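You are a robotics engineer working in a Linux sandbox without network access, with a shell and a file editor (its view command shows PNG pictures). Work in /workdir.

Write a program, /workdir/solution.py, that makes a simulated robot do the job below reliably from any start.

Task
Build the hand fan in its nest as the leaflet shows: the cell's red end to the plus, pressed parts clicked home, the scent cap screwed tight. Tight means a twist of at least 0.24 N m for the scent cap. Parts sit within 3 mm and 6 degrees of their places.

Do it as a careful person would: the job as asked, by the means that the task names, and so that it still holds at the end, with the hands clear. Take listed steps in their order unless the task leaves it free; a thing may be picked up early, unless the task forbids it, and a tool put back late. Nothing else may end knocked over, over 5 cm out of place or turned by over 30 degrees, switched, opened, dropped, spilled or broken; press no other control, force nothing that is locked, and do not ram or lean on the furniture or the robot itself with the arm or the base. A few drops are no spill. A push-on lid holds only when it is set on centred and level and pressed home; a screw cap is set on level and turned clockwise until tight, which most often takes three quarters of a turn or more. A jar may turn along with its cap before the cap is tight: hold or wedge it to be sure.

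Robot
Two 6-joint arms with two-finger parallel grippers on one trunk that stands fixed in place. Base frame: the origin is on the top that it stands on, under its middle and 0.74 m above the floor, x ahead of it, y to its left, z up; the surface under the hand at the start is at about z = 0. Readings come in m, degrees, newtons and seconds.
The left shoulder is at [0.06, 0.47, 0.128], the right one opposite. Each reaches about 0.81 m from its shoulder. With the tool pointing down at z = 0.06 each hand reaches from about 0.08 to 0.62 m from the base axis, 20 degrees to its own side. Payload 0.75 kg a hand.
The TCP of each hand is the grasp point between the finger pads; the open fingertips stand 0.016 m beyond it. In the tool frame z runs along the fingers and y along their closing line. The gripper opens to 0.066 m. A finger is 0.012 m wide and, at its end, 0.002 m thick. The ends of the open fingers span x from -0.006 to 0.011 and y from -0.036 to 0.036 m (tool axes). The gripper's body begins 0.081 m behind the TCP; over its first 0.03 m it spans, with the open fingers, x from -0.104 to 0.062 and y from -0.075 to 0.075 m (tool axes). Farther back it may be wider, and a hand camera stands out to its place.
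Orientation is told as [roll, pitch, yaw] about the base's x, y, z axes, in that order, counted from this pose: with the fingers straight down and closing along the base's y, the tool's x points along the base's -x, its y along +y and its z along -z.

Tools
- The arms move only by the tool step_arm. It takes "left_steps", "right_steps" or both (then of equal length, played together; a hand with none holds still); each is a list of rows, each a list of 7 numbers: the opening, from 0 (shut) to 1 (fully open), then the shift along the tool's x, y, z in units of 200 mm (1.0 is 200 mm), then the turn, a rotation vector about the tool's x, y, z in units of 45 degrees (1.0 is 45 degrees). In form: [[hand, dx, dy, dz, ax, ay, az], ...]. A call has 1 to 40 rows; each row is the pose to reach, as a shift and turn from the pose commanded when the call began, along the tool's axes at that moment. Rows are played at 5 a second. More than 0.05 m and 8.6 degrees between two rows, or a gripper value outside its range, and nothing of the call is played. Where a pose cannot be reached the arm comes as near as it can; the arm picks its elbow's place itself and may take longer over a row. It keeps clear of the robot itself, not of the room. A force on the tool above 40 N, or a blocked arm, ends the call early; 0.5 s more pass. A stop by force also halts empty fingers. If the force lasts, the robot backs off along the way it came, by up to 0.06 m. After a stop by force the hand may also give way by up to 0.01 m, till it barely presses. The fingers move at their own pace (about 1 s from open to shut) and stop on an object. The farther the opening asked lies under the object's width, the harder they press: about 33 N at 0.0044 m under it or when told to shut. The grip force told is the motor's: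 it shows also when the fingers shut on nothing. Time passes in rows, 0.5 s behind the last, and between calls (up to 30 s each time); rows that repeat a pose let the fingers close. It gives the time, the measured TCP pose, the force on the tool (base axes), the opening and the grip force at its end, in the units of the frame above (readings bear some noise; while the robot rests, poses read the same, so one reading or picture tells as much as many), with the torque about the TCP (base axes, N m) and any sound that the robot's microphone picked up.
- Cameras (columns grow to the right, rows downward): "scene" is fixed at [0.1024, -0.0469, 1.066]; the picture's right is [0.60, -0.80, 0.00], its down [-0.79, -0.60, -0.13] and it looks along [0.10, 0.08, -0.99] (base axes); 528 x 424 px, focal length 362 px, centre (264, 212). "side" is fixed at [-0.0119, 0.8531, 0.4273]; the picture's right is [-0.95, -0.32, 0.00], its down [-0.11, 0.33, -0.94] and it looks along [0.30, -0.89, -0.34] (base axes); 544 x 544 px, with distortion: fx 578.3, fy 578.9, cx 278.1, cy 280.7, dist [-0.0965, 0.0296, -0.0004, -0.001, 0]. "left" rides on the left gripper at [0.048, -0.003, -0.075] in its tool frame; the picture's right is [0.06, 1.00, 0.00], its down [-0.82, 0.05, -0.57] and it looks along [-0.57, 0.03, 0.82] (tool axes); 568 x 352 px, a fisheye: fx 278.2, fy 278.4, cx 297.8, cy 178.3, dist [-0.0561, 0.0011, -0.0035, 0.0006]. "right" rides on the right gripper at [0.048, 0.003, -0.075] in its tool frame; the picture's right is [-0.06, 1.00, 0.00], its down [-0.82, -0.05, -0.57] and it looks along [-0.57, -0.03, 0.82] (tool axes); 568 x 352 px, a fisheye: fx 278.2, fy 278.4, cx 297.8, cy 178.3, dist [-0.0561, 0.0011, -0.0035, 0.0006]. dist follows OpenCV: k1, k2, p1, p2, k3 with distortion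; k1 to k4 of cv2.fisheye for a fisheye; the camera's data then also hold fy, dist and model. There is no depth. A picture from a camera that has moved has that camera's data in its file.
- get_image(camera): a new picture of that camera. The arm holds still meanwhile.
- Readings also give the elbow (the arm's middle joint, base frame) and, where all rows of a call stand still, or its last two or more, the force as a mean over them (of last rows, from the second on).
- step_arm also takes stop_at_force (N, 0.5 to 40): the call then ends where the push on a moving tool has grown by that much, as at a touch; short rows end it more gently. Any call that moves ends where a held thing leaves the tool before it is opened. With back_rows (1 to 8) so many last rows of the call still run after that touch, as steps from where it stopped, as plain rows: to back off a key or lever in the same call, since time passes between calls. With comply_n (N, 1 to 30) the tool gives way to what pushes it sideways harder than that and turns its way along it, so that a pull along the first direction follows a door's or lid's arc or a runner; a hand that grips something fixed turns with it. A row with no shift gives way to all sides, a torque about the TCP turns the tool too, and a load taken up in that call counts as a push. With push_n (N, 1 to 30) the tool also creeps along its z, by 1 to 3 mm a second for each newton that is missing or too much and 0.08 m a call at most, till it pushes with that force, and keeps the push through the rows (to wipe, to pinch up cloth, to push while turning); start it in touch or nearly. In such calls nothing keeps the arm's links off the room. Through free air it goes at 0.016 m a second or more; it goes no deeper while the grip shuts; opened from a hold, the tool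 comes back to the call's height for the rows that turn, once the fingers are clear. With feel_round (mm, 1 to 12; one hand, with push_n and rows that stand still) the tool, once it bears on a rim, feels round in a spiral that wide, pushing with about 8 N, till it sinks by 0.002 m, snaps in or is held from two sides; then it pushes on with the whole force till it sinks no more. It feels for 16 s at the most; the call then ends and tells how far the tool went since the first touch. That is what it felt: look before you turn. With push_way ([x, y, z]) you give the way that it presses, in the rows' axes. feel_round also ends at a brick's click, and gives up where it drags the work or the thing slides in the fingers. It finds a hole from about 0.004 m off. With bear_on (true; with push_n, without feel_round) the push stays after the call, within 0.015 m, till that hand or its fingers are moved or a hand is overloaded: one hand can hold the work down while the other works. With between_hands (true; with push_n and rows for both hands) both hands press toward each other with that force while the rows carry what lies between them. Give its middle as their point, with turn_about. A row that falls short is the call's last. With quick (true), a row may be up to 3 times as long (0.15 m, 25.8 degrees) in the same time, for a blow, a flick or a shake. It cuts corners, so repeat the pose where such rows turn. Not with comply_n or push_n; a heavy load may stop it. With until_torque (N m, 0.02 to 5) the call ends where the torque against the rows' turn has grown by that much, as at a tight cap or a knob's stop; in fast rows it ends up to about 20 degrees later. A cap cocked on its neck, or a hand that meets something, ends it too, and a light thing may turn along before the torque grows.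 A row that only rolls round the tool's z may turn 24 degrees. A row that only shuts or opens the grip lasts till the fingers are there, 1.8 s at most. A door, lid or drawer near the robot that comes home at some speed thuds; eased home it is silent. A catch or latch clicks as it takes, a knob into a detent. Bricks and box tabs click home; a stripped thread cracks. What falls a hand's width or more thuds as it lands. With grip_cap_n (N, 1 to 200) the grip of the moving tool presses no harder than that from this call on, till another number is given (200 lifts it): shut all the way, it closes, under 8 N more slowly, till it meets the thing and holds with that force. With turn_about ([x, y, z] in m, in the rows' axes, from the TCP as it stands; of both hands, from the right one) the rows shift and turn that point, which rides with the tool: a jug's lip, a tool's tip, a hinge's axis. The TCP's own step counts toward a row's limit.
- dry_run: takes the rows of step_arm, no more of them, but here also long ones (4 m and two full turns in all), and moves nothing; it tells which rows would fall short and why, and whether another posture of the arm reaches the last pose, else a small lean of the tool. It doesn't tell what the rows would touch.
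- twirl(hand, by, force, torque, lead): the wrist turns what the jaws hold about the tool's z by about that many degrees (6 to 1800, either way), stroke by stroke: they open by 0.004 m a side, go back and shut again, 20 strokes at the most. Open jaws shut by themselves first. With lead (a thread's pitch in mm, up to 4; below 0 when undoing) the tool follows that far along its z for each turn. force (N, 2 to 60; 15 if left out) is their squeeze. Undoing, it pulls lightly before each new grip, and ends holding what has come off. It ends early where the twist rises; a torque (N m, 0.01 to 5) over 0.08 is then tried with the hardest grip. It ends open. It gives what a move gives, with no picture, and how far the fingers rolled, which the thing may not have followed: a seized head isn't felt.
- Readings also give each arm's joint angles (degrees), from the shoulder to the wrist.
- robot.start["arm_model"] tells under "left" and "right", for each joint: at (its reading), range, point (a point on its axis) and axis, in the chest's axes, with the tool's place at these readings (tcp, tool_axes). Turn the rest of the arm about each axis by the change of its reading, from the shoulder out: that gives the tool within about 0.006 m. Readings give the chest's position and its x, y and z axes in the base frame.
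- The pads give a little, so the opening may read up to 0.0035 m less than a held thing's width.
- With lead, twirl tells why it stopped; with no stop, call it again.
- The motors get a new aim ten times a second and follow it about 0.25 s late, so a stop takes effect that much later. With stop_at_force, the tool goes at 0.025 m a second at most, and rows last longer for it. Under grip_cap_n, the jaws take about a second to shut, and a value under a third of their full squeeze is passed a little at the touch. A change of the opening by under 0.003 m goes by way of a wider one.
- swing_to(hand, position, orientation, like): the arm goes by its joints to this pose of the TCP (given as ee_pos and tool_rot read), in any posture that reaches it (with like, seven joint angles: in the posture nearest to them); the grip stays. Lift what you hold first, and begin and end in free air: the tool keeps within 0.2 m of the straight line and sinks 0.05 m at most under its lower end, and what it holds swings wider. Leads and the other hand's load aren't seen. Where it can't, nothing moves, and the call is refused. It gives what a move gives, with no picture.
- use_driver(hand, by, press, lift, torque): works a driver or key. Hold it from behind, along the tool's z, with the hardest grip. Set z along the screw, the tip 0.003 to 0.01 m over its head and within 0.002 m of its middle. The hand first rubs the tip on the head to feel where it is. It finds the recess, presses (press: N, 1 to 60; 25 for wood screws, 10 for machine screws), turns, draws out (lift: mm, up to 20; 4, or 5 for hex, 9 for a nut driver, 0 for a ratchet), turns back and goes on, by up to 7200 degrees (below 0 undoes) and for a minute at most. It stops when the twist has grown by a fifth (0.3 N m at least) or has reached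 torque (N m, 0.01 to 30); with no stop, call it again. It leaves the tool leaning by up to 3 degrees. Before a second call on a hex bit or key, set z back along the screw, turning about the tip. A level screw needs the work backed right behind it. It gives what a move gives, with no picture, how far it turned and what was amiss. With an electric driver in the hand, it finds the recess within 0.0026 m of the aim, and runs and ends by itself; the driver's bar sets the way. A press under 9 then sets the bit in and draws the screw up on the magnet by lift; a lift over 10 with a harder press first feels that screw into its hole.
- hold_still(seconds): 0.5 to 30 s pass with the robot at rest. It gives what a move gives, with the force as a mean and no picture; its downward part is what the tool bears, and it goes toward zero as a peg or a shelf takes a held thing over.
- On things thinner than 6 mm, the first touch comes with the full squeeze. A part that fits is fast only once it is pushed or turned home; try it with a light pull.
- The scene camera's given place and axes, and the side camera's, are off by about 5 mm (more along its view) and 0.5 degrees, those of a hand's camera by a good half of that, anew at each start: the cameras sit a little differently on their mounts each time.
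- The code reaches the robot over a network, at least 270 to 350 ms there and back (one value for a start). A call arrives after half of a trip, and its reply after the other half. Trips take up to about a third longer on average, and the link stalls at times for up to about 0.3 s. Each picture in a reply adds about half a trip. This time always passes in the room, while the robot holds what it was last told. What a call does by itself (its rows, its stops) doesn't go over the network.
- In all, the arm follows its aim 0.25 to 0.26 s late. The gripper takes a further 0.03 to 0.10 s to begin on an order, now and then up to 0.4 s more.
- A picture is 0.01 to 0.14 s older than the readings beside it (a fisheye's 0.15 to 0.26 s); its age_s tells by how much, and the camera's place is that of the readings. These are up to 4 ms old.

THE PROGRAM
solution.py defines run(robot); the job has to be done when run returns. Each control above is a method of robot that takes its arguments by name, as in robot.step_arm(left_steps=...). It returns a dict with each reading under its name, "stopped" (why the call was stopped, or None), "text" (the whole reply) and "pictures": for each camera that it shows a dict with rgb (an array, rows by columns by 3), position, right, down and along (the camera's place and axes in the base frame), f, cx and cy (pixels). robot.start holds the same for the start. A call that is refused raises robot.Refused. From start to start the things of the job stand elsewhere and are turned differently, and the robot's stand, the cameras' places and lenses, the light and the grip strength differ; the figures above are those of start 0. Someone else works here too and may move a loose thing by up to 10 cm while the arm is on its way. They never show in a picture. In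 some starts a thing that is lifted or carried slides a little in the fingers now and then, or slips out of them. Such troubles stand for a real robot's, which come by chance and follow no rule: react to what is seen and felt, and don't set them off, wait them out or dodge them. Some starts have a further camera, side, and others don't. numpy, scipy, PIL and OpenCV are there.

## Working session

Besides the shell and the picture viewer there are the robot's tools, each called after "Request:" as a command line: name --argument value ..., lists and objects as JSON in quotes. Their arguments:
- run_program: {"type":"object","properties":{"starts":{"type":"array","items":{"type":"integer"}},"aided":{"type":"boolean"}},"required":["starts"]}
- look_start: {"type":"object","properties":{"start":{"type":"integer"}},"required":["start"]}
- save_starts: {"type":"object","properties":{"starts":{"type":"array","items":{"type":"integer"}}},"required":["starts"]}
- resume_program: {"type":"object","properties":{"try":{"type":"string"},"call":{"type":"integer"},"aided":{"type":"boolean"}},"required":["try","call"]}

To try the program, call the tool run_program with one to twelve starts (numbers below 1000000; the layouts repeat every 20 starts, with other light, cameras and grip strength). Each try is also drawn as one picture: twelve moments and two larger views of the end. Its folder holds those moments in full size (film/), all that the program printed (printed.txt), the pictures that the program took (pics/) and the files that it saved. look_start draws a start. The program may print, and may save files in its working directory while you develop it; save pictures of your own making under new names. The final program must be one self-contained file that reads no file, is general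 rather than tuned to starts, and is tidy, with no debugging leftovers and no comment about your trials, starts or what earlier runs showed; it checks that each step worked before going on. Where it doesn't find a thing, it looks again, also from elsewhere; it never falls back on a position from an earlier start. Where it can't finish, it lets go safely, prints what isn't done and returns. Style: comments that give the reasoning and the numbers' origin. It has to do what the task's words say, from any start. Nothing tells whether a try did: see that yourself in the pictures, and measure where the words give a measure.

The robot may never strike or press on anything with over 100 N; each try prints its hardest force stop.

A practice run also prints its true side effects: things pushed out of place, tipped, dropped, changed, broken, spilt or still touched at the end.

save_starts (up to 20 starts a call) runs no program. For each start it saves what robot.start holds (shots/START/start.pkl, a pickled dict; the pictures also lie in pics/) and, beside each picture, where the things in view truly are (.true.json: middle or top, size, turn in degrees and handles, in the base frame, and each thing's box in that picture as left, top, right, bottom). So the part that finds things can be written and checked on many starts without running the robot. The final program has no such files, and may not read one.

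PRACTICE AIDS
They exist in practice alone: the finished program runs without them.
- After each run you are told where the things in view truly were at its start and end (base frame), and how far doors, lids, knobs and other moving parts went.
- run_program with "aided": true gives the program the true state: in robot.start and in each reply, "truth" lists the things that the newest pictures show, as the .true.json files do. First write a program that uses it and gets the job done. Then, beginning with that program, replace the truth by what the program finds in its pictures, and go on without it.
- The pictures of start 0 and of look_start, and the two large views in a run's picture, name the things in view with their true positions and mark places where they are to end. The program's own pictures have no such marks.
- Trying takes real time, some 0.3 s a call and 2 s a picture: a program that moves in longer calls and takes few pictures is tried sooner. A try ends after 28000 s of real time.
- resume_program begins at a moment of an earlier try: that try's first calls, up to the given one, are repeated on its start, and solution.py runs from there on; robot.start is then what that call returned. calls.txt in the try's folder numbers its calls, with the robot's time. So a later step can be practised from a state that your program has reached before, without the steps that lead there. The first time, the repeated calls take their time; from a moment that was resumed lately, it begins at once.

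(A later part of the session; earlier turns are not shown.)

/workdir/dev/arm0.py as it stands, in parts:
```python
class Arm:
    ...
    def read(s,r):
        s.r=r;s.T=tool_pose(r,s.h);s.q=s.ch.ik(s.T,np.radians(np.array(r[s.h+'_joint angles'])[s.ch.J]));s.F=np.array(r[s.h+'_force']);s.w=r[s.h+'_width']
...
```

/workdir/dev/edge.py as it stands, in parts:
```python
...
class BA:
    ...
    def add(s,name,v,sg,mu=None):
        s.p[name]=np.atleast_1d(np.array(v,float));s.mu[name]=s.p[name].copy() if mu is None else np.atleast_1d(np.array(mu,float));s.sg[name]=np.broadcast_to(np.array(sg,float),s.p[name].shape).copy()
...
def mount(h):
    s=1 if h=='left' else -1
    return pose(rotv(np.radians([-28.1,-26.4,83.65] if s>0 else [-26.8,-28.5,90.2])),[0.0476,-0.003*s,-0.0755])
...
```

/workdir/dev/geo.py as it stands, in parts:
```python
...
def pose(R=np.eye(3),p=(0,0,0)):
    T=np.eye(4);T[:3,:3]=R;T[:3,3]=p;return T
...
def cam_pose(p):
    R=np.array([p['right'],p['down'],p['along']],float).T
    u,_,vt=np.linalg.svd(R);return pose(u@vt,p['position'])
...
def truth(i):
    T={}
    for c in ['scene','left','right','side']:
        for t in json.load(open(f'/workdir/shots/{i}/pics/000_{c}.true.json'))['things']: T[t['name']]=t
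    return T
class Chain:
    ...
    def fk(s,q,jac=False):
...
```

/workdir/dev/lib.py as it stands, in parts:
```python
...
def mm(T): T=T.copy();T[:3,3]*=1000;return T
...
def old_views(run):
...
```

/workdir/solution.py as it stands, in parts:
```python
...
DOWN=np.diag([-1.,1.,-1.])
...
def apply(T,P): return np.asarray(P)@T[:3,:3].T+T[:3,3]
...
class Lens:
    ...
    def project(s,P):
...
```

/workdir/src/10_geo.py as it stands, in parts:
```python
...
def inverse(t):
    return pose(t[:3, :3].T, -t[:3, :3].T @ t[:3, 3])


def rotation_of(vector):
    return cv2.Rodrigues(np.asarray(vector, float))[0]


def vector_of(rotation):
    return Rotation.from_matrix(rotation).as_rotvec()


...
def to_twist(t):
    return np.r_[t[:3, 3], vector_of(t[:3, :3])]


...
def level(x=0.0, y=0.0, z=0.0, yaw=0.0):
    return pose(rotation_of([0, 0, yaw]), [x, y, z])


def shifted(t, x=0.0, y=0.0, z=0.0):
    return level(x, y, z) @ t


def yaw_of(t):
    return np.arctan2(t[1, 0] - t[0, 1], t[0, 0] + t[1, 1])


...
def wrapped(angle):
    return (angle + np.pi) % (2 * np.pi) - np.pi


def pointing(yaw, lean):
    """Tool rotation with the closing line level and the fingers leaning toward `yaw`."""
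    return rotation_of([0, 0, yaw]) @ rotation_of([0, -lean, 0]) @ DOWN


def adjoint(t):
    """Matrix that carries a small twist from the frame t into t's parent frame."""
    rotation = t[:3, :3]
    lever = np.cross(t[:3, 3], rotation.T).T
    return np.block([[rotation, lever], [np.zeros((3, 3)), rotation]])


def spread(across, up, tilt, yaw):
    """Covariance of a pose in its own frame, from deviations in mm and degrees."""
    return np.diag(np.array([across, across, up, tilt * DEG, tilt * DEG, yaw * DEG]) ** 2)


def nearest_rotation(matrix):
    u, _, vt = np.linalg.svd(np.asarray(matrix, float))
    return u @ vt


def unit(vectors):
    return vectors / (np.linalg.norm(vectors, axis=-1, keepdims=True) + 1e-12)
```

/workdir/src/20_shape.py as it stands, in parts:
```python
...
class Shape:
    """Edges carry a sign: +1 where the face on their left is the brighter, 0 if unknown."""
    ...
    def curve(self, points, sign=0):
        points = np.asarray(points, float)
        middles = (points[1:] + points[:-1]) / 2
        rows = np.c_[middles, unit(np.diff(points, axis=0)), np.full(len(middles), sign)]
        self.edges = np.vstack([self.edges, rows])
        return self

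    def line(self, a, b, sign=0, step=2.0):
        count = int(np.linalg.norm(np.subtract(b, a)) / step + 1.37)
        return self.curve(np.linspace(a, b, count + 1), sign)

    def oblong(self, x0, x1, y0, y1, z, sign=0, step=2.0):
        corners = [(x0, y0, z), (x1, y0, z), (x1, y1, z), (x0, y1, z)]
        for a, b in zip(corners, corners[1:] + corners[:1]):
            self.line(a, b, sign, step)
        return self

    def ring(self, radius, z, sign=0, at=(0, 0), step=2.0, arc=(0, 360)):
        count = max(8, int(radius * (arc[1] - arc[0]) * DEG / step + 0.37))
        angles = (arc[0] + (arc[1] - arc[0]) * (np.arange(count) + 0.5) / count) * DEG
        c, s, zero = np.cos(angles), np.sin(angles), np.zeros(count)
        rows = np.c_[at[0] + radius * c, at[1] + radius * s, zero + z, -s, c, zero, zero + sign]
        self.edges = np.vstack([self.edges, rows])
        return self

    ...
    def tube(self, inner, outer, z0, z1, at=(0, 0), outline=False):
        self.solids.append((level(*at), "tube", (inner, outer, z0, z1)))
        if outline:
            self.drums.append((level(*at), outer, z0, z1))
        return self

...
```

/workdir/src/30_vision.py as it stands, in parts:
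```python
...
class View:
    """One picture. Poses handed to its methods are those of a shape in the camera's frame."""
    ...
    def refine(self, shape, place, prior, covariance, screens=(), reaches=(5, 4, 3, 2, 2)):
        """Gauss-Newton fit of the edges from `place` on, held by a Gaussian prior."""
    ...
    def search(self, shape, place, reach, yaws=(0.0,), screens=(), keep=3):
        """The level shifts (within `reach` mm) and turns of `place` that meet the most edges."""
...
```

View /workdir/tmp/a.png

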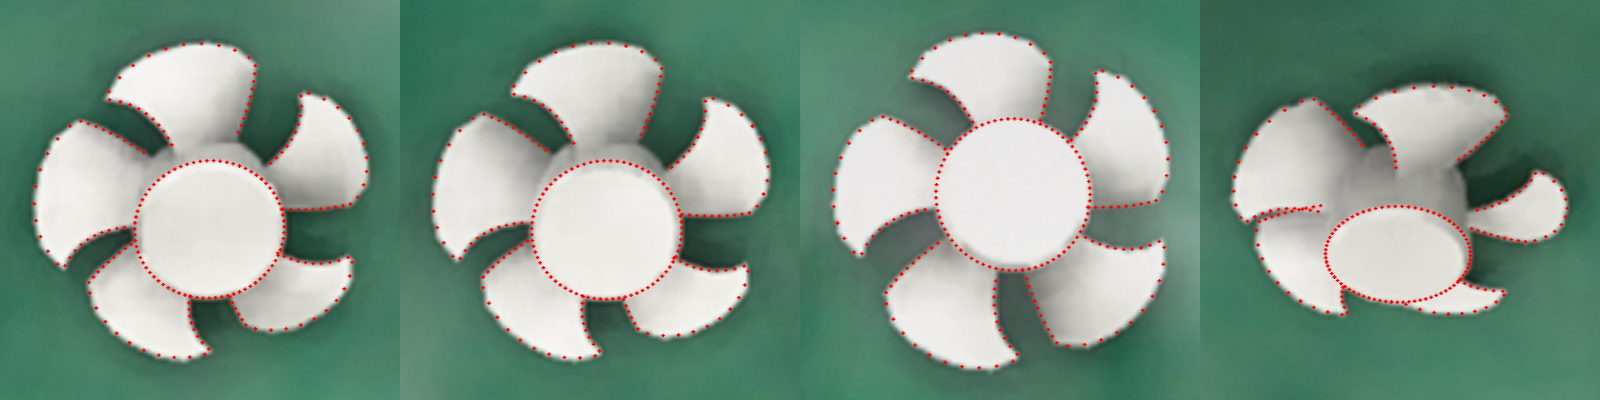

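```bash
cd /workdir; cat > src/25_parts.py <<'E'

# The sizes below were measured in close-ups of the parts from several sides. Each part's
# origin is on the table under it; the shell's and the nest's is the middle of the head,
# with the handle along -x.

def nest_shape():
    s = Shape().oblong(-150.8, 52.2, -52.2, 52.2, 8.6, step=4).box(-150.8, 52.2, -52.2, 52.2, 0, 8.6)
    s.ring(42.3, 17.3, step=3).ring(35.2, 17.3, step=3).tube(35.2, 42.3, 8.6, 17.3)
    s.box(-128.7, -108.4, -22, 22, 8.6, 23)
    for side in (1, -1):
        s.line((-128.7, side * 28.2, 32.2), (-108.4, side * 28.2, 32.2))
        s.box(-128.7, -108.4, side * 22, side * 28.2, 8.6, 32.2)
    for x in (-128.7, -108.4):
        s.line((x, -20, 23), (x, 20, 23))
    return s


def shell_shape():
    s = Shape().ring(35.1, 34, 1, arc=(-140, 140)).ring(31.95, 34, -1).ring(35.1, 1.4, step=3)
    s.tube(31.95, 35.1, 0, 34, outline=True).tube(0, 32, 0, 4)
    s.ring(16.65, 13, 1).ring(11.9, 13, -1).tube(12.3, 16.6, 4, 13)            # motor seat
    s.line((-37.5, 21, 34), (-37.5, -21, 34), 1).box(-37.5, -32, -21, 21, 14, 34)  # neck
    s.line((-140, 21, 30.2), (-140, -21, 30.2), 1).line((-137.7, 18.8, 30.2), (-137.7, -18.8, 30.2), -1)
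    s.box(-140, -137.7, -21, 21, 17, 30.2).box(-140, -37.5, -19, 19, 14, 16.8)
    for side in (1, -1):
        s.line((-40, side * 21.1, 30.2), (-140, side * 21.1, 30.2), side)
        s.line((-40, side * 18.8, 30.2), (-137.7, side * 18.8, 30.2), -side)
        s.line((-40, side * 21.1, 17.9), (-140, side * 21.1, 17.9), step=4)
        s.box(-140, -37.5, side * 18.8, side * 21.1, 17.9, 30.2)
        s.tube(0, 2.8, 17, 25, at=(-47, side * 11)).tube(0, 1.5, 25, 31, at=(-47, side * 11))
        for x in (-126, -90):                                                  # cell cradles
            s.oblong(x, x + 4.2, *sorted((side * 9.65, side * 12.15)), 27.1, 1)
            s.box(x, x + 4.2, side * 9.65, side * 12.15, 17, 27.1)
    s.ring(8.55, 17.9, 1, at=(-56, 0)).ring(5.05, 17.9, -1, at=(-56, 0))        # key hole
    s.oblong(-70, -66.9, -13, 13, 25.05, 1).box(-70, -66.9, -13, 13, 17, 25)    # board rib
    for x0, x1 in ((-133.8, -132), (-80.9, -78.05)):                           # contacts
        s.oblong(x0, x1, -5.1, 5.1, 29.6).box(x0, x1, -5.1, 5.1, 17, 29.6)
    return s


def motor_shape():
    s = Shape().ring(12, 15.4, step=1.2).ring(12, 0.6).tube(0, 12, 0, 15.4, outline=True)
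    return s.ring(3.6, 16.6, step=1.2).tube(0, 3.6, 15.4, 16.6).tube(0, 1.25, 16.6, 27, outline=True)


def impeller_shape():
    s = Shape().ring(11.7, 15.6, 1, step=1.5).tube(0, 11.7, 0, 15.6)
    t = np.linspace(0, 1, 9)[:, None]
    parabola = np.hstack([(1 - t) * (1 - 2 * t), 4 * t * (1 - t), t * (2 * t - 1)])
    # A blade's high edge, tip and low edge, each through three (radius, degrees, z) points.
    outline = ([(13, -1.1, 9.4), (19.4, 1.9, 9.3), (25.85, 12.5, 9.5)],
               [(25.85, 12.5, 9.5), (28.7, -15.6, 7.2), (26.15, -43.7, 2.5)],
               [(26.15, -43.7, 2.5), (19.6, -47.5, 2.5), (13, -49.6, 2.4)])
    for blade, points in itertools.product(range(5), outline):
        radius, angle, z = (parabola @ points).T
        angle = (angle + 72 * blade) * DEG
        s.curve(np.c_[radius * np.cos(angle), radius * np.sin(angle), z - 0.4], -1)
    return s


def key_shape():
    s = Shape().ring(7.5, 12.8, 1, step=1).ring(7.5, 7, step=1).tube(0, 7.5, 7, 12.8, outline=True)
    return s.ring(4.6, 0, step=1).tube(0, 4.6, 0, 7, outline=True)


def board_shape():
    s = Shape().oblong(-13.9, 14.05, -15, 15, 2.2, step=1.5).box(-14, 14, -15, 15, 0, 2.2)
    s.oblong(-6.35, 6.35, -6.35, 6.35, 11.2, step=1.5).box(-6.35, 6.35, -6.35, 6.35, 2, 11.2)
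    s.tube(0, 3.7, 11.2, 19.4, outline=True).tube(0, 2.75, 19.4, 26.5, outline=True)
    s.ring(2.75, 26.5, step=1.2).ring(3.7, 19.4, step=1.2)
    for y in (-11, 11):
        s.oblong(7.2, 10.8, y - 1.8, y + 1.8, 2.2, -1, step=1.2)
    return s.oblong(-13, -8, -13, -4, 6, 1, step=1.5).box(-13, -8, -13, -4, 2, 6)  # plug


def cell_shape():
    """The red end points along +x."""
    s = Shape().tube(0, 9, -24.6, 23.7, outline=True)
    for z in (-24.6, 15.7, 23.7):
        s.ring(9, z, step=1.2)
    return Shape().add(s, pose(rotation_of([0, 90 * DEG, 0]), [0, 0, 9]))


def cover_shape():
    s = Shape().oblong(-51, 51, -20.9, 20.9, 5.6).box(-51, 51, -20.9, 20.9, 5.6, 15.2)
    s.box(-49.3, 50.3, -18.5, 18.5, 15, 19).box(-48, 48, -18.5, 18.5, 0, 6)
    s.oblong(29.2, 37.8, -4.3, 4.3, 19, -1, step=1)
    s.line((-49.3, 18.5, 19), (-49.3, -18.5, 19), 1).line((50.3, -18.5, 19), (50.3, 18.5, 19), 1)
    for side in (1, -1):
        s.line((51, side * 20.9, 15.2), (-51, side * 20.9, 15.2), side, step=3)
        s.line((51, side * 18.55, 19), (-51, side * 18.55, 19), side, step=3)
    return s


def grille_shape():
    s = Shape().ring(35.1, 16.1, 1).ring(30, 16.1, -1).ring(35.1, 6.1)
    s.tube(30, 35.1, 6.1, 16.1, outline=True).tube(29, 31.5, 0, 6.1)
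    s.ring(15.1, 24.6, 1).tube(0, 15.1, 14, 24.6, outline=True)
    return s.ring(11.55, 29, 1).ring(9.4, 29, -1).tube(9.4, 11.55, 24.6, 29)


def disc_shape(radius, low, high, sign):
    s = Shape().ring(radius, high, sign, step=1.2).ring(radius, low, step=1.5)
    return s.tube(0, radius, 0, high, outline=True)

E
cat > tmp/rep.py <<'E'
exec(open('dev/lib.py').read())
W=old_views('007_start9');sh=nest_shape();N=level(305,-60)
start=pickle.load(open('shots/9/start.pkl','rb'));ch=oldgeo.Chain(start['arm_model']['right'],np.array([0,0,.128]))
pl=None;R=[]
for v in W:
    if not v.name.startswith('rep'): continue
    pr=inverse(v.camera)@N;cov=spread(12,10,4,6)
    if pl is None:
        pl=max([v.refine(sh,p,p,cov,reaches=(8,6,5,4,3,2)) for dz in(-8,0) for p in v.search(sh,pr@level(0,0,dz),16,np.arange(-6,7,3)*DEG,keep=2)],key=lambda f:f.support).place
    f=v.refine(sh,pl,pl,cov,reaches=(12,10,8,6,5,4,3,2,2));T=N@inverse(f.place)@inverse(v.mount)
    C=mm(ch.fk(v.l['qc']));J=mm(ch.fk(np.radians(np.array(v.l['read']['right_joint angles'])[ch.J])));K=mm(oldgeo.cam_pose(v.l['pic']))@inverse(mm(old.mount('right')))
    d=lambda A:np.r_[T[:3,3]-A[:3,3],vector_of(T[:3,:3]@A[:3,:3].T)/DEG]
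    R.append([d(C),d(v.tool),d(J),d(K)]);print(v.name,round(f.support,2),d(C),d(v.tool))
R=np.array(R);print(R.std(0))
E
python3 tmp/rep.py; python3 - <<'E'
import sys;sys.path.insert(0,'/workdir/dev')
from geo import *
for i in range(20):
    t=truth(i);r=np.array(t['short cell rest']['centre'][:2])+[.085,.115] if 'short cell rest' in t else None;l=t.get('hand fan leaflet')
    print(i,r,l and (np.array(l['centre'][:2])-r).round(3),l and l['yaw'],len(t))
E
```

```text
rep0 0.73 [ 0.62  0.74 -5.91  0.05  0.49 -1.89] [ 3.08  1.02 -1.47  0.55  0.28 -1.93]
rep0 0.73 [ 1.55  0.7  -6.19  0.03  0.63 -2.04] [ 3.35  1.16 -1.61  0.5   0.42 -1.87]
rep0 0.73 [ 1.25  0.71 -5.68 -0.4   0.45 -2.02] [ 3.14  1.12 -1.53  0.49  0.23 -1.96]
rep0 0.72 [ 1.02  0.48 -6.14 -0.09  0.33 -1.79] [ 3.1   0.97 -1.56  0.55  0.34 -1.87]
rep0 0.74 [ 0.41  0.05 -4.62 -0.12  0.69 -1.83] [ 3.14  1.17 -1.32  0.46  0.31 -1.92]
rep0 0.75 [ 1.15 -0.75 -6.2  -0.29  0.57 -2.  ] [ 3.01  1.25 -1.53  0.42  0.26 -1.98]
rep0 0.73 [ 1.71 -0.17 -6.67  0.06  0.62 -2.05] [ 3.17  1.06 -1.57  0.63  0.33 -1.97]
rep0 0.73 [ 1.92  0.69 -6.08 -0.15  0.49 -1.84] [ 3.1   0.97 -1.54  0.57  0.31 -1.91]
rep1 0.75 [ 0.6  -0.06 -5.28 -0.01  0.37 -1.8 ] [ 3.11  1.04 -1.51  0.49  0.29 -1.96]
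rep1 0.74 [ 0.4   1.35 -6.13 -0.24  0.37 -1.64] [ 3.11  0.93 -1.51  0.54  0.28 -1.97]
rep1 0.73 [ 0.09  0.99 -6.51 -0.44  0.37 -1.78] [ 3.05  0.93 -1.53  0.52  0.35 -1.9 ]
rep1 0.72 [ 0.41  0.79 -5.77 -0.05  0.36 -1.68] [ 3.19  0.85 -1.53  0.53  0.3  -1.92]
rep1 0.73 [ 0.75 -0.38 -5.64 -0.3   0.48 -1.82] [ 3.25  0.88 -1.5   0.53  0.33 -1.93]
rep1 0.72 [ 0.44  0.02 -6.03  0.13  0.36 -1.86] [ 3.1   1.06 -1.61  0.54  0.34 -1.9 ]
rep1 0.72 [ 1.79  0.12 -6.37  0.05  0.39 -1.88] [ 3.23  0.95 -1.34  0.56  0.34 -1.87]
rep1 0.7 [ 0.45 -0.25 -6.32 -0.18  0.54 -1.77] [ 2.98  1.15 -1.67  0.54  0.29 -1.94]
rep2 0.71 [ 0.98 -0.01 -5.63 -0.18  0.42 -1.79] [ 3.06  1.07 -1.51  0.58  0.32 -1.88]
rep2 0.74 [ 0.44  0.38 -6.51 -0.01  0.63 -1.97] [ 3.02  0.91 -1.41  0.51  0.29 -1.93]
rep2 0.73 [ 0.04 -0.   -7.19  0.04  0.65 -1.76] [ 3.3   0.87 -1.56  0.62  0.28 -1.88]
rep2 0.74 [ 0.65  1.34 -6.18  0.04  0.49 -1.94] [ 3.08  1.01 -1.46  0.59  0.31 -1.91]
rep2 0.73 [ 1.06  0.56 -5.61 -0.27  0.46 -1.87] [ 3.35  1.01 -1.5   0.54  0.42 -1.84]
rep2 0.74 [-0.23  0.15 -6.62 -0.38  0.36 -1.97] [ 3.16  0.99 -1.3   0.54  0.27 -1.91]
rep2 0.72 [ 0.52  0.22 -5.16 -0.14  0.46 -1.67] [ 3.03  1.11 -1.74  0.55  0.32 -1.89]
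rep2 0.72 [ 0.14  0.79 -5.58 -0.3   0.19 -1.77] [ 2.87  1.03 -1.56  0.52  0.32 -1.96]
[[0.56 0.52 0.54 0.16 0.12 0.11]
 [0.11 0.1  0.1  0.05 0.04 0.04]
 [0.23 0.16 0.27 0.06 0.04 0.03]
 [0.12 0.14 0.11 0.05 0.03 0.02]]
0 [ 0.455 -0.01 ] [ 0.184 -0.   ] -90.0 16
1 [0.405 0.04 ] [0.155 0.007] -92.0 15
2 [0.362 0.038] [0.227 0.005] -89.0 15
3 [ 0.455 -0.06 ] [0.179 0.011] -91.0 16
4 [ 0.455 -0.06 ] [ 0.184 -0.   ] -90.0 15
5 [ 0.405 -0.01 ] [0.186 0.007] -90.0 14
6 [0.405 0.09 ] [0.184 0.015] -89.0 16
7 [0.405 0.04 ] [ 0.184 -0.   ] -90.0 15
8 [ 0.405 -0.06 ] [ 0.184 -0.   ] -90.0 15
9 [ 0.305 -0.06 ] [ 0.184 -0.   ] -90.0 14
10 [0.405 0.04 ] [ 0.184 -0.   ] -90.0 16
11 [ 0.305 -0.06 ] [ 0.184 -0.   ] -90.0 14
12 [ 0.355 -0.06 ] [0.189 0.014] -90.0 16
13 [0.455 0.04 ] [ 0.184 -0.   ] -90.0 15
14 [0.405 0.04 ] [0.178 0.037] -90.0 16
15 [ 0.355 -0.06 ] [0.187 0.02 ] -91.0 16
16 [ 0.455 -0.11 ] [0.178 0.011] -89.0 15
17 [ 0.405 -0.06 ] [ 0.184 -0.   ] -90.0 16
18 [ 0.355 -0.11 ] [ 0.181 -0.033] -91.0 15
19 [0.355 0.09 ] [0.187 0.001] -90.0 15
```

```bash
cd /workdir; python3 - <<'E'
import sys;sys.path.insert(0,'dev')
from geo import *
np.set_printoptions(suppress=True,linewidth=200,precision=2)
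L=pickle.load(open('runs/006_start9/log.pkl','rb'));ch=Chain(pickle.load(open('shots/9/start.pkl','rb'))['arm_model']['right'],np.array([0,0,.128]))
X=[];Y=[]
for t,qc,q,F,tq,tm,ja in L[:-1]:
    J=ch.fk(q,True)[1];Y.append(J.T@np.r_[F,tq]);X.append(np.degrees(qc-q))
X=np.array(X);Y=np.array(Y)
for sl in (slice(0,27),slice(27,54),slice(54,None)):
    for j in range(6):
        A=np.c_[X[sl,j],np.ones(len(X[sl]))];c,r=np.linalg.lstsq(A,Y[sl,j],rcond=None)[:2];print(j,c,'Nm/deg, zero at',(-c[1]/c[0]).round(2),np.sqrt(r/len(A)))
print(np.c_[X,Y][-4:])
log,_=pickle.load(open('runs/007_start9/log.pkl','rb'));print(log[10]['read'])
E
```

```text
0 [-0.74 -0.06] Nm/deg, zero at -0.08 [0.23]
1 [0.21 0.44] Nm/deg, zero at -2.12 [0.6]
2 [-5.91 -2.73] Nm/deg, zero at -0.46 [1.15]
3 [-0.66  0.  ] Nm/deg, zero at 0.0 [0.15]
4 [-4.26 -0.62] Nm/deg, zero at -0.15 [1.08]
5 [-0.27 -0.01] Nm/deg, zero at -0.04 [0.05]
0 [-0.66 -0.04] Nm/deg, zero at -0.06 [0.15]
1 [0.92 0.61] Nm/deg, zero at -0.66 [0.22]
2 [-4.06 -1.86] Nm/deg, zero at -0.46 [0.74]
3 [-1.17  0.01] Nm/deg, zero at 0.01 [0.13]
4 [-2.54 -0.26] Nm/deg, zero at -0.1 [0.84]
5 [-0.31 -0.01] Nm/deg, zero at -0.02 [0.06]
0 [ 2.42 -0.03] Nm/deg, zero at 0.01 [0.15]
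1 [-5.04 -1.59] Nm/deg, zero at -0.32 [0.39]
2 [-6.84 -1.11] Nm/deg, zero at -0.16 [0.32]
3 [-0.13  0.04] Nm/deg, zero at 0.27 [0.08]
4 [-1.19 -0.25] Nm/deg, zero at -0.21 [0.09]
5 [ 0.1  -0.04] Nm/deg, zero at 0.41 [0.02]
[[ 0.03 -0.12  0.   -0.24 -0.15  0.4  -0.01 -0.9  -1.07  0.08 -0.08  0.02]
 [ 0.03 -0.14 -0.    0.1   0.02  0.26  0.28 -0.93 -1.12  0.17 -0.09 -0.01]
 [ 0.    0.19  0.14  0.1  -0.45  0.23 -0.07 -3.44 -2.76 -0.04  0.31 -0.03]
 [ 0.06  0.92  0.38 -0.04 -1.4   0.39 -0.16 -5.98 -3.52 -0.08  1.44 -0.02]]
{'stopped': None, 'text': "time: 69.4\nleft_ee_pos: [0.1611, 0.2472, 0.0618]\nleft_tool_rot: [-0.1, 11.1, -65.2]\nleft_force: [2.9, -5.5, 0.5]\nleft_mean force: [1.69, -5.62, -0.26]\nleft_torque: [0.07, 0.01, -0.11]\nleft_width: 0.0659\nleft_grasp_force: 0.1\nleft_joint angles: [65.5, -4.0, 0.0, 129.4, 0.1, 65.7, 0.2]\nleft_elbow: [0.0754, 0.4346, 0.4317]\nright_ee_pos: [0.2587, -0.42, 0.2157]\nright_tool_rot: [0.0, 0.8, 0.2]\nright_force: [1.0, 0.5, -0.4]\nright_mean force: [0.63, 0.08, -0.09]\nright_torque: [-0.02, 0.0, -0.02]\nright_width: 0.0662\nright_grasp_force: 0.0\nright_joint angles: [13.9, -28.8, 0.0, 119.5, 0.2, 90.1, 13.7]\nright_elbow: [-0.0301, -0.4932, 0.4203]\nleft joints allow a turn about the tool's z of: [170.0, -170.0]\nchest position: [0.0, 0.0002, 0.1281]\nchest axes: [[1.0, 0.0, 0.0], [0.0, 1.0, 0.0], [0.0, 0.0, 1.0]]", 'time': 69.4, 'left_ee_pos': [0.1611, 0.2472, 0.0618], 'left_tool_rot': [-0.1, 11.1, -65.2], 'left_force': [2.9, -5.5, 0.5], 'left_mean force': [1.69, -5.62, -0.26], 'left_torque': [0.07, 0.01, -0.11], 'left_width': 0.0659, 'left_grasp_force': 0.1, 'left_joint angles': [65.5, -4.0, 0.0, 129.4, 0.1, 65.7, 0.2], 'left_elbow': [0.0754, 0.4346, 0.4317], 'right_ee_pos': [0.2587, -0.42, 0.2157], 'right_tool_rot': [0.0, 0.8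, 0.2], 'right_force': [1.0, 0.5, -0.4], 'right_mean force': [0.63, 0.08, -0.09], 'right_torque': [-0.02, 0.0, -0.02], 'right_width': 0.0662, 'right_grasp_force': 0.0, 'right_joint angles': [13.9, -28.8, 0.0, 119.5, 0.2, 90.1, 13.7], 'right_elbow': [-0.0301, -0.4932, 0.4203], "left joints allow a turn about the tool's z of": [170.0, -170.0], 'chest position': [0.0, 0.0002, 0.1281], 'chest axes': [[1.0, 0.0, 0.0], [0.0, 1.0, 0.0], [0.0, 0.0, 1.0]]}
```

```bash
cd /workdir; cat > src/40_arm.py <<'E'

# --------------------------------------------------------------------------------------
# The arm. All motion is planned in joint angles, where sag and friction are simple.
# --------------------------------------------------------------------------------------

FULL_OPENING = 66.0
FINGERTIP = np.array([3.8, 0.0, 16.0])  # middle of the two fingertips in the tool frame
# N mm of torque for each radian between a joint and its command, from pressing on the table.
JOINT_STIFFNESS = np.array([200e3, 200e3, 185e3, 60e3, 68e3, 17e3])


class Interrupted(Exception):
    """A move ended early, or the arm is not where it was sent."""


class Chain:
    """Forward and inverse kinematics from the robot's own arm model."""

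    JOINTS = [0, 1, 3, 4, 5, 6]  # the third of the seven listed joints is a dummy

    def __init__(self, model, chest):
        self.home = np.radians(model["at"])[self.JOINTS]
        self.limits = np.radians(model["range"])[self.JOINTS]
        self.points = apply(chest, 1000 * np.array(model["point"])[self.JOINTS])
        self.axes = unit(np.array(model["axis"])[self.JOINTS]) @ chest[:3, :3].T
        self.tool = chest @ pose(nearest_rotation(np.transpose(model["tool_axes"])),
                                 1000 * np.array(model["tcp"]))
        self.shoulder = self.points[1]

    def frames(self, q):
        """The tool's pose, and each joint's axis and a point on it."""
        rotation, shift = np.eye(3), np.zeros(3)
        axes, points = np.empty((6, 3)), np.empty((6, 3))
        for k in range(6):
            axes[k], points[k] = rotation @ self.axes[k], rotation @ self.points[k] + shift
            rotation = rotation @ rotation_of(self.axes[k] * (q[k] - self.home[k]))
            shift = points[k] - rotation @ self.points[k]
        return pose(rotation, shift) @ self.tool, axes, points

    def forward(self, q):
        return self.frames(q)[0]

    def jacobian(self, q):
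        tool, axes, points = self.frames(q)
        return tool, np.vstack([np.cross(axes, tool[:3, 3] - points).T, axes.T])

    def solve(self, goal, q):
        """The joint angles for `goal` that are reached from q; None if there are none."""
        q = np.array(q, float)
        scale = np.array([1, 1, 1, 200, 200, 200])
        for _ in range(25):
            tool, jacobian = self.jacobian(q)
            error = scale * np.r_[goal[:3, 3] - tool[:3, 3],
                                  vector_of(goal[:3, :3] @ tool[:3, :3].T)]
            if np.abs(error).max() < 0.005:
                return q
            jacobian = jacobian * scale[:, None]
            step = np.linalg.solve(jacobian.T @ jacobian + 4 * np.eye(6), jacobian.T @ error)
            q += step * min(1.0, 0.5 / np.abs(step).max())
            q[2] = max(q[2], 2 * DEG)  # the elbow bends one way only
        return None


class Arm:
    """`q` are the joint angles as the motors read them; the links stand at q + `zero_error`."""

    def __init__(self, robot, side):
        self.robot, self.side = robot, side
        self.sign = 1 if side == "left" else -1
        start = robot.start
        chest = pose(nearest_rotation(np.transpose(start["chest axes"])),
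                     1000 * np.array(start["chest position"]))
        self.chain = Chain(start["arm_model"][side], chest)
        self.zero_error = np.zeros(6)
        self.mount = None          # the camera's pose in the tool frame
        self.opening = FULL_OPENING
        self.learnt = np.zeros(6)  # what the sag model lacks, learnt from the last moves
        self.sounds = []
        self.read(start)
        self.command, self.in_step = self.q.copy(), False

    # ---- state

    def read(self, reply):
        side = self.side
        rotation = Rotation.from_euler("xyz", reply[side + "_tool_rot"], degrees=True).as_matrix()
        reading = pose(rotation @ DOWN, 1000 * np.array(reply[side + "_ee_pos"]))
        # The pose is read more finely (0.1 mm) than the joints (0.1 degrees), so it sets q.
        rough = np.radians(reply[side + "_joint angles"])[Chain.JOINTS]
        fine = self.chain.solve(reading, rough)
        self.q = rough if fine is None else fine
        self.force = np.array(reply.get(side + "_mean force", reply[side + "_force"]))
        self.torque = np.array(reply[side + "_torque"])
        self.width = 1000 * reply[side + "_width"]
        self.squeeze = reply[side + "_grasp_force"]
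        self.reply = reply

    def tool(self, q=None):
        return self.chain.forward((self.q if q is None else q) + self.zero_error)

    def near(self, goal, q=None):
        """Joint angles for a pose, in the posture of q."""
        found = self.chain.solve(goal, (self.q if q is None else q) + self.zero_error)
        if found is None:
            raise Interrupted("a pose is out of reach")
        return found - self.zero_error

    def posture(self, goal):
        """Joint angles for a pose with the elbow up and the wrist down; None if out of range."""
        wrist = goal[:3, 3] - 200 * goal[:3, 2] - self.chain.shoulder  # 200 mm behind the TCP
        if np.linalg.norm(wrist) > 600:
            return None
        home, q = self.chain.tool, self.chain.home.copy()
        reach = home[:3, 3] - self.chain.shoulder
        swing = wrapped(np.arctan2(wrist[1], wrist[0]) - np.arctan2(reach[1], reach[0]))
        q[0] += swing * np.sign(self.chain.axes[0, 2])
        roll = yaw_of(goal @ pose(DOWN)) - yaw_of(home @ pose(DOWN)) - swing
        q[5] = wrapped(q[5] + roll * np.sign(self.chain.axes[5, 2]))
        q = self.chain.solve(goal, q)
        if q is None:
            return None
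        q[5] = wrapped(q[5])
        inside = (q > self.chain.limits[:, 0] + 8 * DEG) & (q < self.chain.limits[:, 1] - 8 * DEG)
        return q - self.zero_error if inside.all() and q[4] > 12 * DEG else None

    # ---- sag and friction

    def lead(self, q, way):
        """How far the command must lie beyond q for joints that come from the side `way`."""
        tool, _, points = self.chain.frames(q)
        out = np.linalg.norm((tool[:3, 3] - points[1])[:2])
        # Measured in free air: the shoulder's sag and friction grow with the reach.
        sag = np.array([0, -0.0029 * (out - 90), -0.5, 0, 0, 0])
        friction = np.array([0.3, 0.15 - 0.49 * sag[1], 0.36, 0.25, 0.15, 0.3])
        return (sag + friction * way) * DEG + self.learnt

    def send(self, commands, openings=None, **options):
        """Play joint commands as rows, at most 40 to a call."""
        openings = [self.opening] * len(commands) if openings is None else openings
        for first in range(0, len(commands), 40):
            back, rows = inverse(self.chain.forward(self.command)), []
            for command, opening in list(zip(commands, openings))[first:first + 40]:
                twist = to_twist(back @ self.chain.forward(command))
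                rows.append([float(np.clip(opening / FULL_OPENING, 0, 1)),
                             *(twist[:3] / 200).tolist(), *(twist[3:] / (45 * DEG)).tolist()])
            reply = self.robot.step_arm(**{self.side + "_steps": rows}, **options)
            self.read(reply)
            self.command, self.opening = np.array(command), opening
            self.sounds += [line for line in reply["text"].splitlines() if "sound" in line]
            if reply["stopped"]:
                self.command, self.in_step = self.q.copy(), False
                raise Interrupted(reply["stopped"])

    def follow(self, path, **options):
        """Go through joint angles, each joint's command leading it by its sag and friction."""
        anchor, command, way, commands = self.q.copy(), self.command.copy(), np.zeros(6), []
        for q in path:
            moves = np.abs(q - anchor) > 0.04 * DEG
            way[moves], anchor[moves] = np.sign(q - anchor)[moves], q[moves]
            command = np.where(moves, q + self.lead(q, way), command)
            commands.append(command)
        before = self.q
        self.send(self.spaced(commands), **options)
        miss = path[-1] - self.q
        if np.abs(miss).max() > 2.5 * DEG:
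            self.in_step = False
            raise Interrupted("the arm did not get where it was sent")
        self.learnt += 0.3 * miss * (np.abs(self.q - before) > 0.3 * DEG)

    def spaced(self, commands, shift=42.0, turn=7.5 * DEG):
        """The commands, with more put between them where a row would be too long."""
        rows, last = [], self.command
        for command in commands:
            count = 1
            while True:
                steps = np.linspace(last, command, count + 1)
                poses = [self.chain.forward(step) for step in steps]
                twists = np.array([to_twist(inverse(a) @ b) for a, b in zip(poses, poses[1:])])
                excess = max(np.linalg.norm(twists[:, :3], axis=1).max() / shift,
                             np.linalg.norm(twists[:, 3:], axis=1).max() / turn)
                if excess <= 1:
                    break
                count = max(count + 1, int(count * excess))
            rows += list(steps[1:])
            last = command
        return rows

    # ---- moves

    def swing(self, q):
        """Go by the robot's own joint move, after which the commanded pose is known again."""
        command = q + self.lead(q, np.sign(q - self.q))
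        goal = self.chain.forward(command)
        angles = Rotation.from_matrix(goal[:3, :3] @ DOWN).as_euler("xyz", degrees=True)
        self.read(self.robot.swing_to(
            hand=self.side, position=(goal[:3, 3] / 1000).tolist(), orientation=angles.tolist(),
            like=np.degrees(np.insert(command, 2, 0)).tolist()))
        self.command, self.in_step = command, not self.reply["stopped"]
        if not self.in_step:
            self.command = self.q.copy()
            raise Interrupted(self.reply["stopped"])

    def straight(self, goal, step=12.0):
        """Joint angles along the straight line from the tool to `goal`."""
        start = self.tool()
        shift, turn = goal[:3, 3] - start[:3, 3], vector_of(goal[:3, :3] @ start[:3, :3].T)
        count = int(max(np.linalg.norm(shift) / step, np.linalg.norm(turn) / (6 * DEG))) + 1
        path = [self.q]
        for part in np.arange(1, count + 1) / count:
            path.append(self.near(pose(rotation_of(turn * part) @ start[:3, :3],
                                       start[:3, 3] + shift * part), path[-1]))
        return path[1:]

    def slide(self, goal, step=12.0):
        self.follow(self.straight(goal, step))

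    def miss(self, goal, point=FINGERTIP):
        return apply(goal, point) - apply(self.tool(), point)

    def settle(self, goal, across, up, point=FINGERTIP, tries=6):
        """Creep up on a pose: each move ends about 0.5 mm off, but the reading tells where."""
        for _ in range(tries):
            miss = self.miss(goal, point)
            turn = np.linalg.norm(vector_of(goal[:3, :3] @ self.tool()[:3, :3].T))
            if np.hypot(miss[0], miss[1]) < across and abs(miss[2]) < up and turn < 0.8 * DEG:
                return True
            self.slide(goal)
        return False

    def pushing(self, goal, force):
        """The command that holds the tool at `goal` and bears straight down with `force` N."""
        q = self.near(goal)
        jacobian = self.chain.jacobian(q)[1]
        sink = np.linalg.solve(jacobian, [0, 0, -1, 0, 0, 0])
        # Joints that take no part in sinking keep their command, and so their place.
        works = np.abs(sink) > 0.015 * DEG
        lead = np.where(works, self.lead(q, np.sign(sink)), self.command - self.q)
        return q + lead - force * jacobian[2] / JOINT_STIFFNESS

    def jaws(self, opening, **options):
        self.send([self.command] * 2, [opening] * 2, **options)

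    def rest(self):
        """Let the arm come to rest: a hand camera's picture is up to 0.26 s old."""
        self.send([self.command])

E
cat > src/50_hand.py <<'E'

# --------------------------------------------------------------------------------------
# The hand: how it looks to its own camera, and the room it takes up.
# --------------------------------------------------------------------------------------

# One finger of the shut gripper in the tool frame, from its outline in the hand cameras.
TIP_NEAR, TIP_FAR, ROOT_FAR = (8.7, -0.15, 16), (-1.1, -0.15, 16), (-21.6, 5.55, -40)
TIP_BACK, MIDDLE_BACK = (8.7, 1.85, 16), (14.85, 15.3, -15)
FINGER_OUTLINE = [TIP_NEAR, TIP_FAR, ROOT_FAR, (-32, 8, -66), (-30, 50, -75), (20, 90, -75),
                  (28, 34, -52), (27, 29, -47), (19, 24, -36), TIP_BACK, TIP_NEAR]


def both_fingers(points, width):
    points = np.asarray(points, float) + (0, width / 2, 0)
    return points, points * (1, -1, 1)


def finger_shape(width):
    shape = Shape()
    for a, b in ((TIP_NEAR, TIP_FAR), (TIP_FAR, ROOT_FAR), (TIP_BACK, MIDDLE_BACK)):
        for points in both_fingers(np.linspace(a, b, 21)[1:-1], width):
            shape.curve(points)
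    return shape


def mask_fingers(view, mount, width):
    outline = np.vstack([np.linspace(a, b, 8) for a, b in zip(FINGER_OUTLINE, FINGER_OUTLINE[1:])])
    mask = np.zeros_like(view.usable)
    for points in both_fingers(outline, width):
        pixels = view.lens.project(apply(inverse(mount), points))
        cv2.fillPoly(mask, [np.round(pixels).astype(np.int32)], 1)
    view.usable[cv2.dilate(mask, np.ones((7, 7), np.uint8)) > 0] = 0


def hand_points(width):
    """Points on the surface of the fingers, and of the gripper's body with its camera."""
    sections = ((16, -2.0, 9.5, 0, 2.2), (-15, -13, 15, 3, 15.3), (-45, -24, 27, 6, 29))
    corners = np.array([[(x, y, z) for x in (x0, (x0 + x1) / 2, x1) for y in (y0, y1)]
                        for z, x0, x1, y0, y1 in sections])
    finger = np.vstack([np.linspace(corners[0], corners[1], 9),
                        np.linspace(corners[1], corners[2], 4)[1:]]).reshape(-1, 3)
    body = [(x, y, z) for x in (-104, -50, 0, 62) for y in (-75, -37, 0, 37, 75)
            for z in (-81, -111)]
    camera = [(x, y, -62) for x in (35, 66) for y in (-22, 22)]
    return np.vstack(both_fingers(finger, width)), np.array(body + camera, float)


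def take_picture(arm):
    arm.rest()
    picture = arm.robot.get_image(camera=arm.side)["pictures"][arm.side]
    if arm.mount is None:  # the picture's data tell the mount as it was drawn up
        axes = np.transpose([picture["right"], picture["down"], picture["along"]])
        arm.mount = inverse(arm.chain.forward(arm.q)) @ pose(
            nearest_rotation(axes), 1000 * np.array(picture["position"]))
    view = View(picture, arm.tool() @ arm.mount)
    rows, columns = np.indices(view.usable.shape)
    middle = np.array(view.usable.shape) / 2
    view.usable[np.hypot(rows - middle[0], columns - middle[1]) > 262] = 0  # the lens's rim
    return view


def look(arm):
    view = take_picture(arm)
    mask_fingers(view, arm.mount, arm.width)
    return view


def calibrate_camera(arm):
    """The camera sits a few mm off its mount; the fingers' outlines tell how."""
    place = None
    for opening in (12.0, 38.0, FULL_OPENING):
        arm.jaws(opening)
        view, fingers = take_picture(arm), finger_shape(arm.width)
        if place is None:
            place = inverse(arm.mount)
            carry = adjoint(arm.mount)
            covariance = carry @ spread(3, 3, 0.25, 0.25) @ carry.T
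            starts = [found for z in (-6, -3, 0, 3, 6)
                      for found in view.search(fingers, place @ level(z=z), 8, keep=1)]
        fit = max((view.refine(fingers, start, place, covariance, reaches=(4, 3, 2, 2))
                   for start in starts), key=lambda f: f.support)
        place, covariance, starts = fit.place, fit.covariance, [fit.place]
    arm.mount = inverse(place)
    return fit.support

E
cat > dev/exp.py <<'E'
def run(robot):
    import pickle
    np.set_printoptions(suppress=True,linewidth=170,precision=2)
    L,R=Arm(robot,'left'),Arm(robot,'right');log=[]
    L.swing(L.posture(pose(pointing(0,0),[260,420,220])))
    a=R;a.swing(a.posture(pose(pointing(0,0),[260,-300,130])))
    print(calibrate_camera(a),to_twist(a.mount)*[1,1,1,57.3,57.3,57.3])
    print(robot.dry_run(right_steps=[[1,0,0,0.1,0,0,0],[1,1,-0.8,0.2,0,0,0],[1,-4,0,0,0,0,0]]))
    a.jaws(0)
    for p,yaw,lean in (((200,-290,0),40,0),((385,-60,0),50,0),((400,30,0),50,12)):
        Rm=pointing(yaw*DEG,lean*DEG);G=pose(Rm,np.array(p)-Rm@FINGERTIP)
        a.follow([a.posture(shifted(G,z=70))]);print('q',a.q/DEG,'miss',a.miss(shifted(G,z=70)),a.learnt/DEG)
        rng=np.random.default_rng(1)
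        for k in range(4):
            H=shifted(G,*rng.uniform(-2,2,2),22);out=[]
            for i in range(6):
                a.slide(H);out.append(a.miss(H).round(1).tolist());log.append(('free',a.command,a.q,a.force))
            print(out)
        for z in (17,14,11,8,5,2,-1,-4,-7):
            a.send([a.pushing(shifted(G,z=z),0)]*3);m=a.miss(shifted(G,z=z));print('down',z,m,a.force)
            if m[2]<-3: break
        G[2,3]=a.tool()[2,3]
        try:
          for F in (0,4,8,12,16,20,25,30,20,10,0):
            a.send(a.spaced([a.pushing(G,F)])+[a.pushing(G,F)]*3);print(F,a.miss(G),a.force,a.torque,(a.command-a.q)/DEG);log.append(('press',a.command,a.q,a.force,a.torque))
        except Interrupted as e: print(e)
        a.slide(shifted(G,z=70))
    pickle.dump(log,open('log.pkl','wb'))
E
cat src/[1-5]*.py dev/exp.py > solution.py
```

```text
(no output)
```

Request:
run_program --starts '[9]' --aided true

```text
start 9: the program ran to its end; ended at 185 s after 140 calls; force stops 1, the hardest at 40 N; side effects: none; picture: runs/008_start9/film.png
truly, at the start (base frame, m): front shell middle [0.147, 0.288, 0.017], turned -159.0 degrees; power key middle [0.172, 0.159, 0.006], turned 163.0 degrees; speed board middle [0.425, 0.206, 0.014], turned 32.0 degrees; scent pad middle [0.128, -0.226, 0.005], turned 64.0 degrees; motor middle [0.331, 0.216, 0.014], turned -30.0 degrees; five-blade impeller middle [0.189, 0.045, 0.008], turned -148.0 degrees; short cell middle [0.24, -0.129, 0.009], turned 74.0 degrees; handle cover middle [0.33, -0.175, 0.01], turned -93.0 degrees; speed wheel middle [0.132, -0.057, 0.006], turned 111.0 degrees; back grille middle [0.312, -0.291, 0.015], turned 87.0 degrees; scent cap middle [0.169,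 -0.358, 0.007], turned -110.0 degrees; hand fan leaflet middle [0.489, -0.06, 0.133], turned -90.0 degrees; short cell rest middle [0.22, -0.175, 0.004], turned 0.0 degrees; three-blade propeller middle [0.284, -0.469, 0.01], turned -70.0 degrees
truly, at the end (base frame, m): front shell middle [0.147, 0.288, 0.017], turned -159.0 degrees; power key middle [0.172, 0.159, 0.006], turned 163.0 degrees; speed board middle [0.425, 0.206, 0.014], turned 32.0 degrees; scent pad middle [0.128, -0.226, 0.005], turned 64.0 degrees; motor middle [0.331, 0.216, 0.014], turned -30.0 degrees; five-blade impeller middle [0.189, 0.045, 0.008], turned -148.0 degrees; short cell middle [0.24, -0.129, 0.009], turned 74.0 degrees; handle cover middle [0.33, -0.175, 0.01], turned -93.0 degrees; speed wheel middle [0.132, -0.057, 0.006], turned 111.0 degrees; back grille middle [0.312, -0.291, 0.015], turned 87.0 degrees; scent cap middle [0.169, -0.358, 0.007], turned -110.0 degrees; hand fan leaflet middle [0.504, -0.063, 0.133], turned -90.0 degrees; short cell rest middle [0.22, -0.175, 0.004], turned 0.0 degrees
.98]
25 [ 6.21 -3.07  7.99] [-10.01   0.52  23.92] [ 1.35 -2.94  0.65] [-3.47  3.21  1.85 -0.23  0.63  1.16]
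30 [ 6.57 -2.3   9.08] [-11.65   0.65  28.34] [ 1.6  -3.28  0.88] [-4.15  3.98  2.04 -0.34  0.75  1.41]
20 [ 6.37 -2.06  9.47] [-13.48   0.15  19.28] [ 0.87 -2.43  1.01] [-4.84  2.37  1.25 -0.35  0.65  1.63]
10 [ 0.49  3.88 10.55] [-11.43   2.4    7.81] [ 0.13 -1.68  0.95] [-4.61  0.68  0.47 -0.38  0.32  1.77]
0 [-2.7   4.47  6.65] [-9.44  1.38  1.33] [-0.02 -0.83  0.82] [-4.1  -0.88  0.48 -0.29 -0.51  1.65]
q [56.12 48.24 41.71 -1.49 78.28  6.25] miss [-0.87  1.36 -1.76] [-0.14  0.39  0.6   0.12 -0.39  0.11]
[[-1.5, -0.3, -1.7], [-1.9, 0.8, 1.3], [-0.2, 0.2, -1.8], [-2.5, -0.3, -2.3], [-1.0, -0.8, -1.4], [-1.8, -0.1, -1.7]]
[[-1.7, 0.3, -1.4], [-2.2, 0.8, -1.6], [-0.2, 1.4, 2.5], [-0.7, 1.3, 1.9], [-1.7, -0.5, -0.4], [-1.3, -0.7, -0.8]]
[[-1.4, -0.9, -0.4], [-2.4, 0.6, -0.2], [-2.8, 1.0, -0.4], [-1.3, 0.6, -0.6], [-1.1, 0.6, -0.8], [-1.0, 0.5, -1.0]]
[[-0.3, 0.2, 1.8], [-1.7, 1.1, -0.3], [-0.3, 0.7, -0.6], [0.2, -0.3, 0.4], [0.3, 0.3, 0.6], [0.1, -0.1, -0.1]]
down 17 [ 0.34 -0.77  1.04] [2.19 2.74 2.72]
down 14 [-0.35  0.36  1.74] [2.21 2.75 2.79]
down 11 [0.14 0.04 0.84] [1.79 1.39 3.14]
down 8 [ 0.44 -0.06  1.44] [1.43 1.43 2.92]
down 5 [ 0.55 -0.14  1.64] [1.83 1.25 2.65]
down 2 [ 0.35 -0.13 -0.86] [2.6  2.95 6.32]
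down -1 [ 0.43 -0.05 -3.86] [ 3.59  4.85 10.18]
0 [ 0.37 -0.11  0.  ] [-5.31 -9.29  2.56] [ 0.04 -0.17  0.11] [-0.06 -0.15  0.7   0.45 -0.54  0.28]
4 [ 0.49 -0.03  0.  ] [ 3.83  4.8  10.93] [-0.22  0.06  0.13] [-0.16  0.59  1.03  0.65 -0.35  0.01]
8 [ 0.48 -0.1   0.  ] [ 1.94  2.55 14.74] [-0.14  0.09 -0.03] [-0.11  1.3   1.4   0.42 -0.14 -0.05]
12 [ 0.58 -0.1   0.1 ] [ 2.13  3.44 20.08] [-0.13  0.15 -0.04] [-0.08  2.01  1.77  0.21  0.03 -0.11]
16 [ 0.58 -0.1   0.  ] [-2.8  -3.88 23.15] [ 0.06  0.06 -0.07] [-0.04  2.71  2.2   0.02  0.15 -0.17]
20 [ 0.74 -0.06  0.1 ] [ 2.41  4.51 31.41] [-0.19  0.27 -0.16] [-0.07  3.41  2.58  0.03  0.29 -0.19]
25 [ 0.77 -0.15  0.  ] [-2.91 -3.87 33.86] [ 0.03 -0.01 -0.03] [-0.19  4.35  2.97  0.29  0.6  -0.27]
30 [ 0.79 -0.03  0.1 ] [-2.38 -2.49 38.65] [ 0.05 -0.02 -0.1 ] [-0.3   5.14  3.62  0.56  0.62 -0.34]
20 [ 0.7  -0.08  0.1 ] [-5.83 -8.06 27.49] [ 0.03 -0.1  -0.03] [-0.25  3.32  2.76  0.32  0.13 -0.17]
10 [ 0.51 -0.11  0.1 ] [-4.68 -6.33 16.99] [ 0.06  0.07 -0.01] [-0.21  1.34  2.23  0.1  -0.69  0.06]
0 [ 0.45 -0.1   0.1 ] [1.73 2.96 8.87] [-0.2   0.21  0.09] [-0.27 -0.33  1.05  0.14 -0.89 -0.1 ]
```

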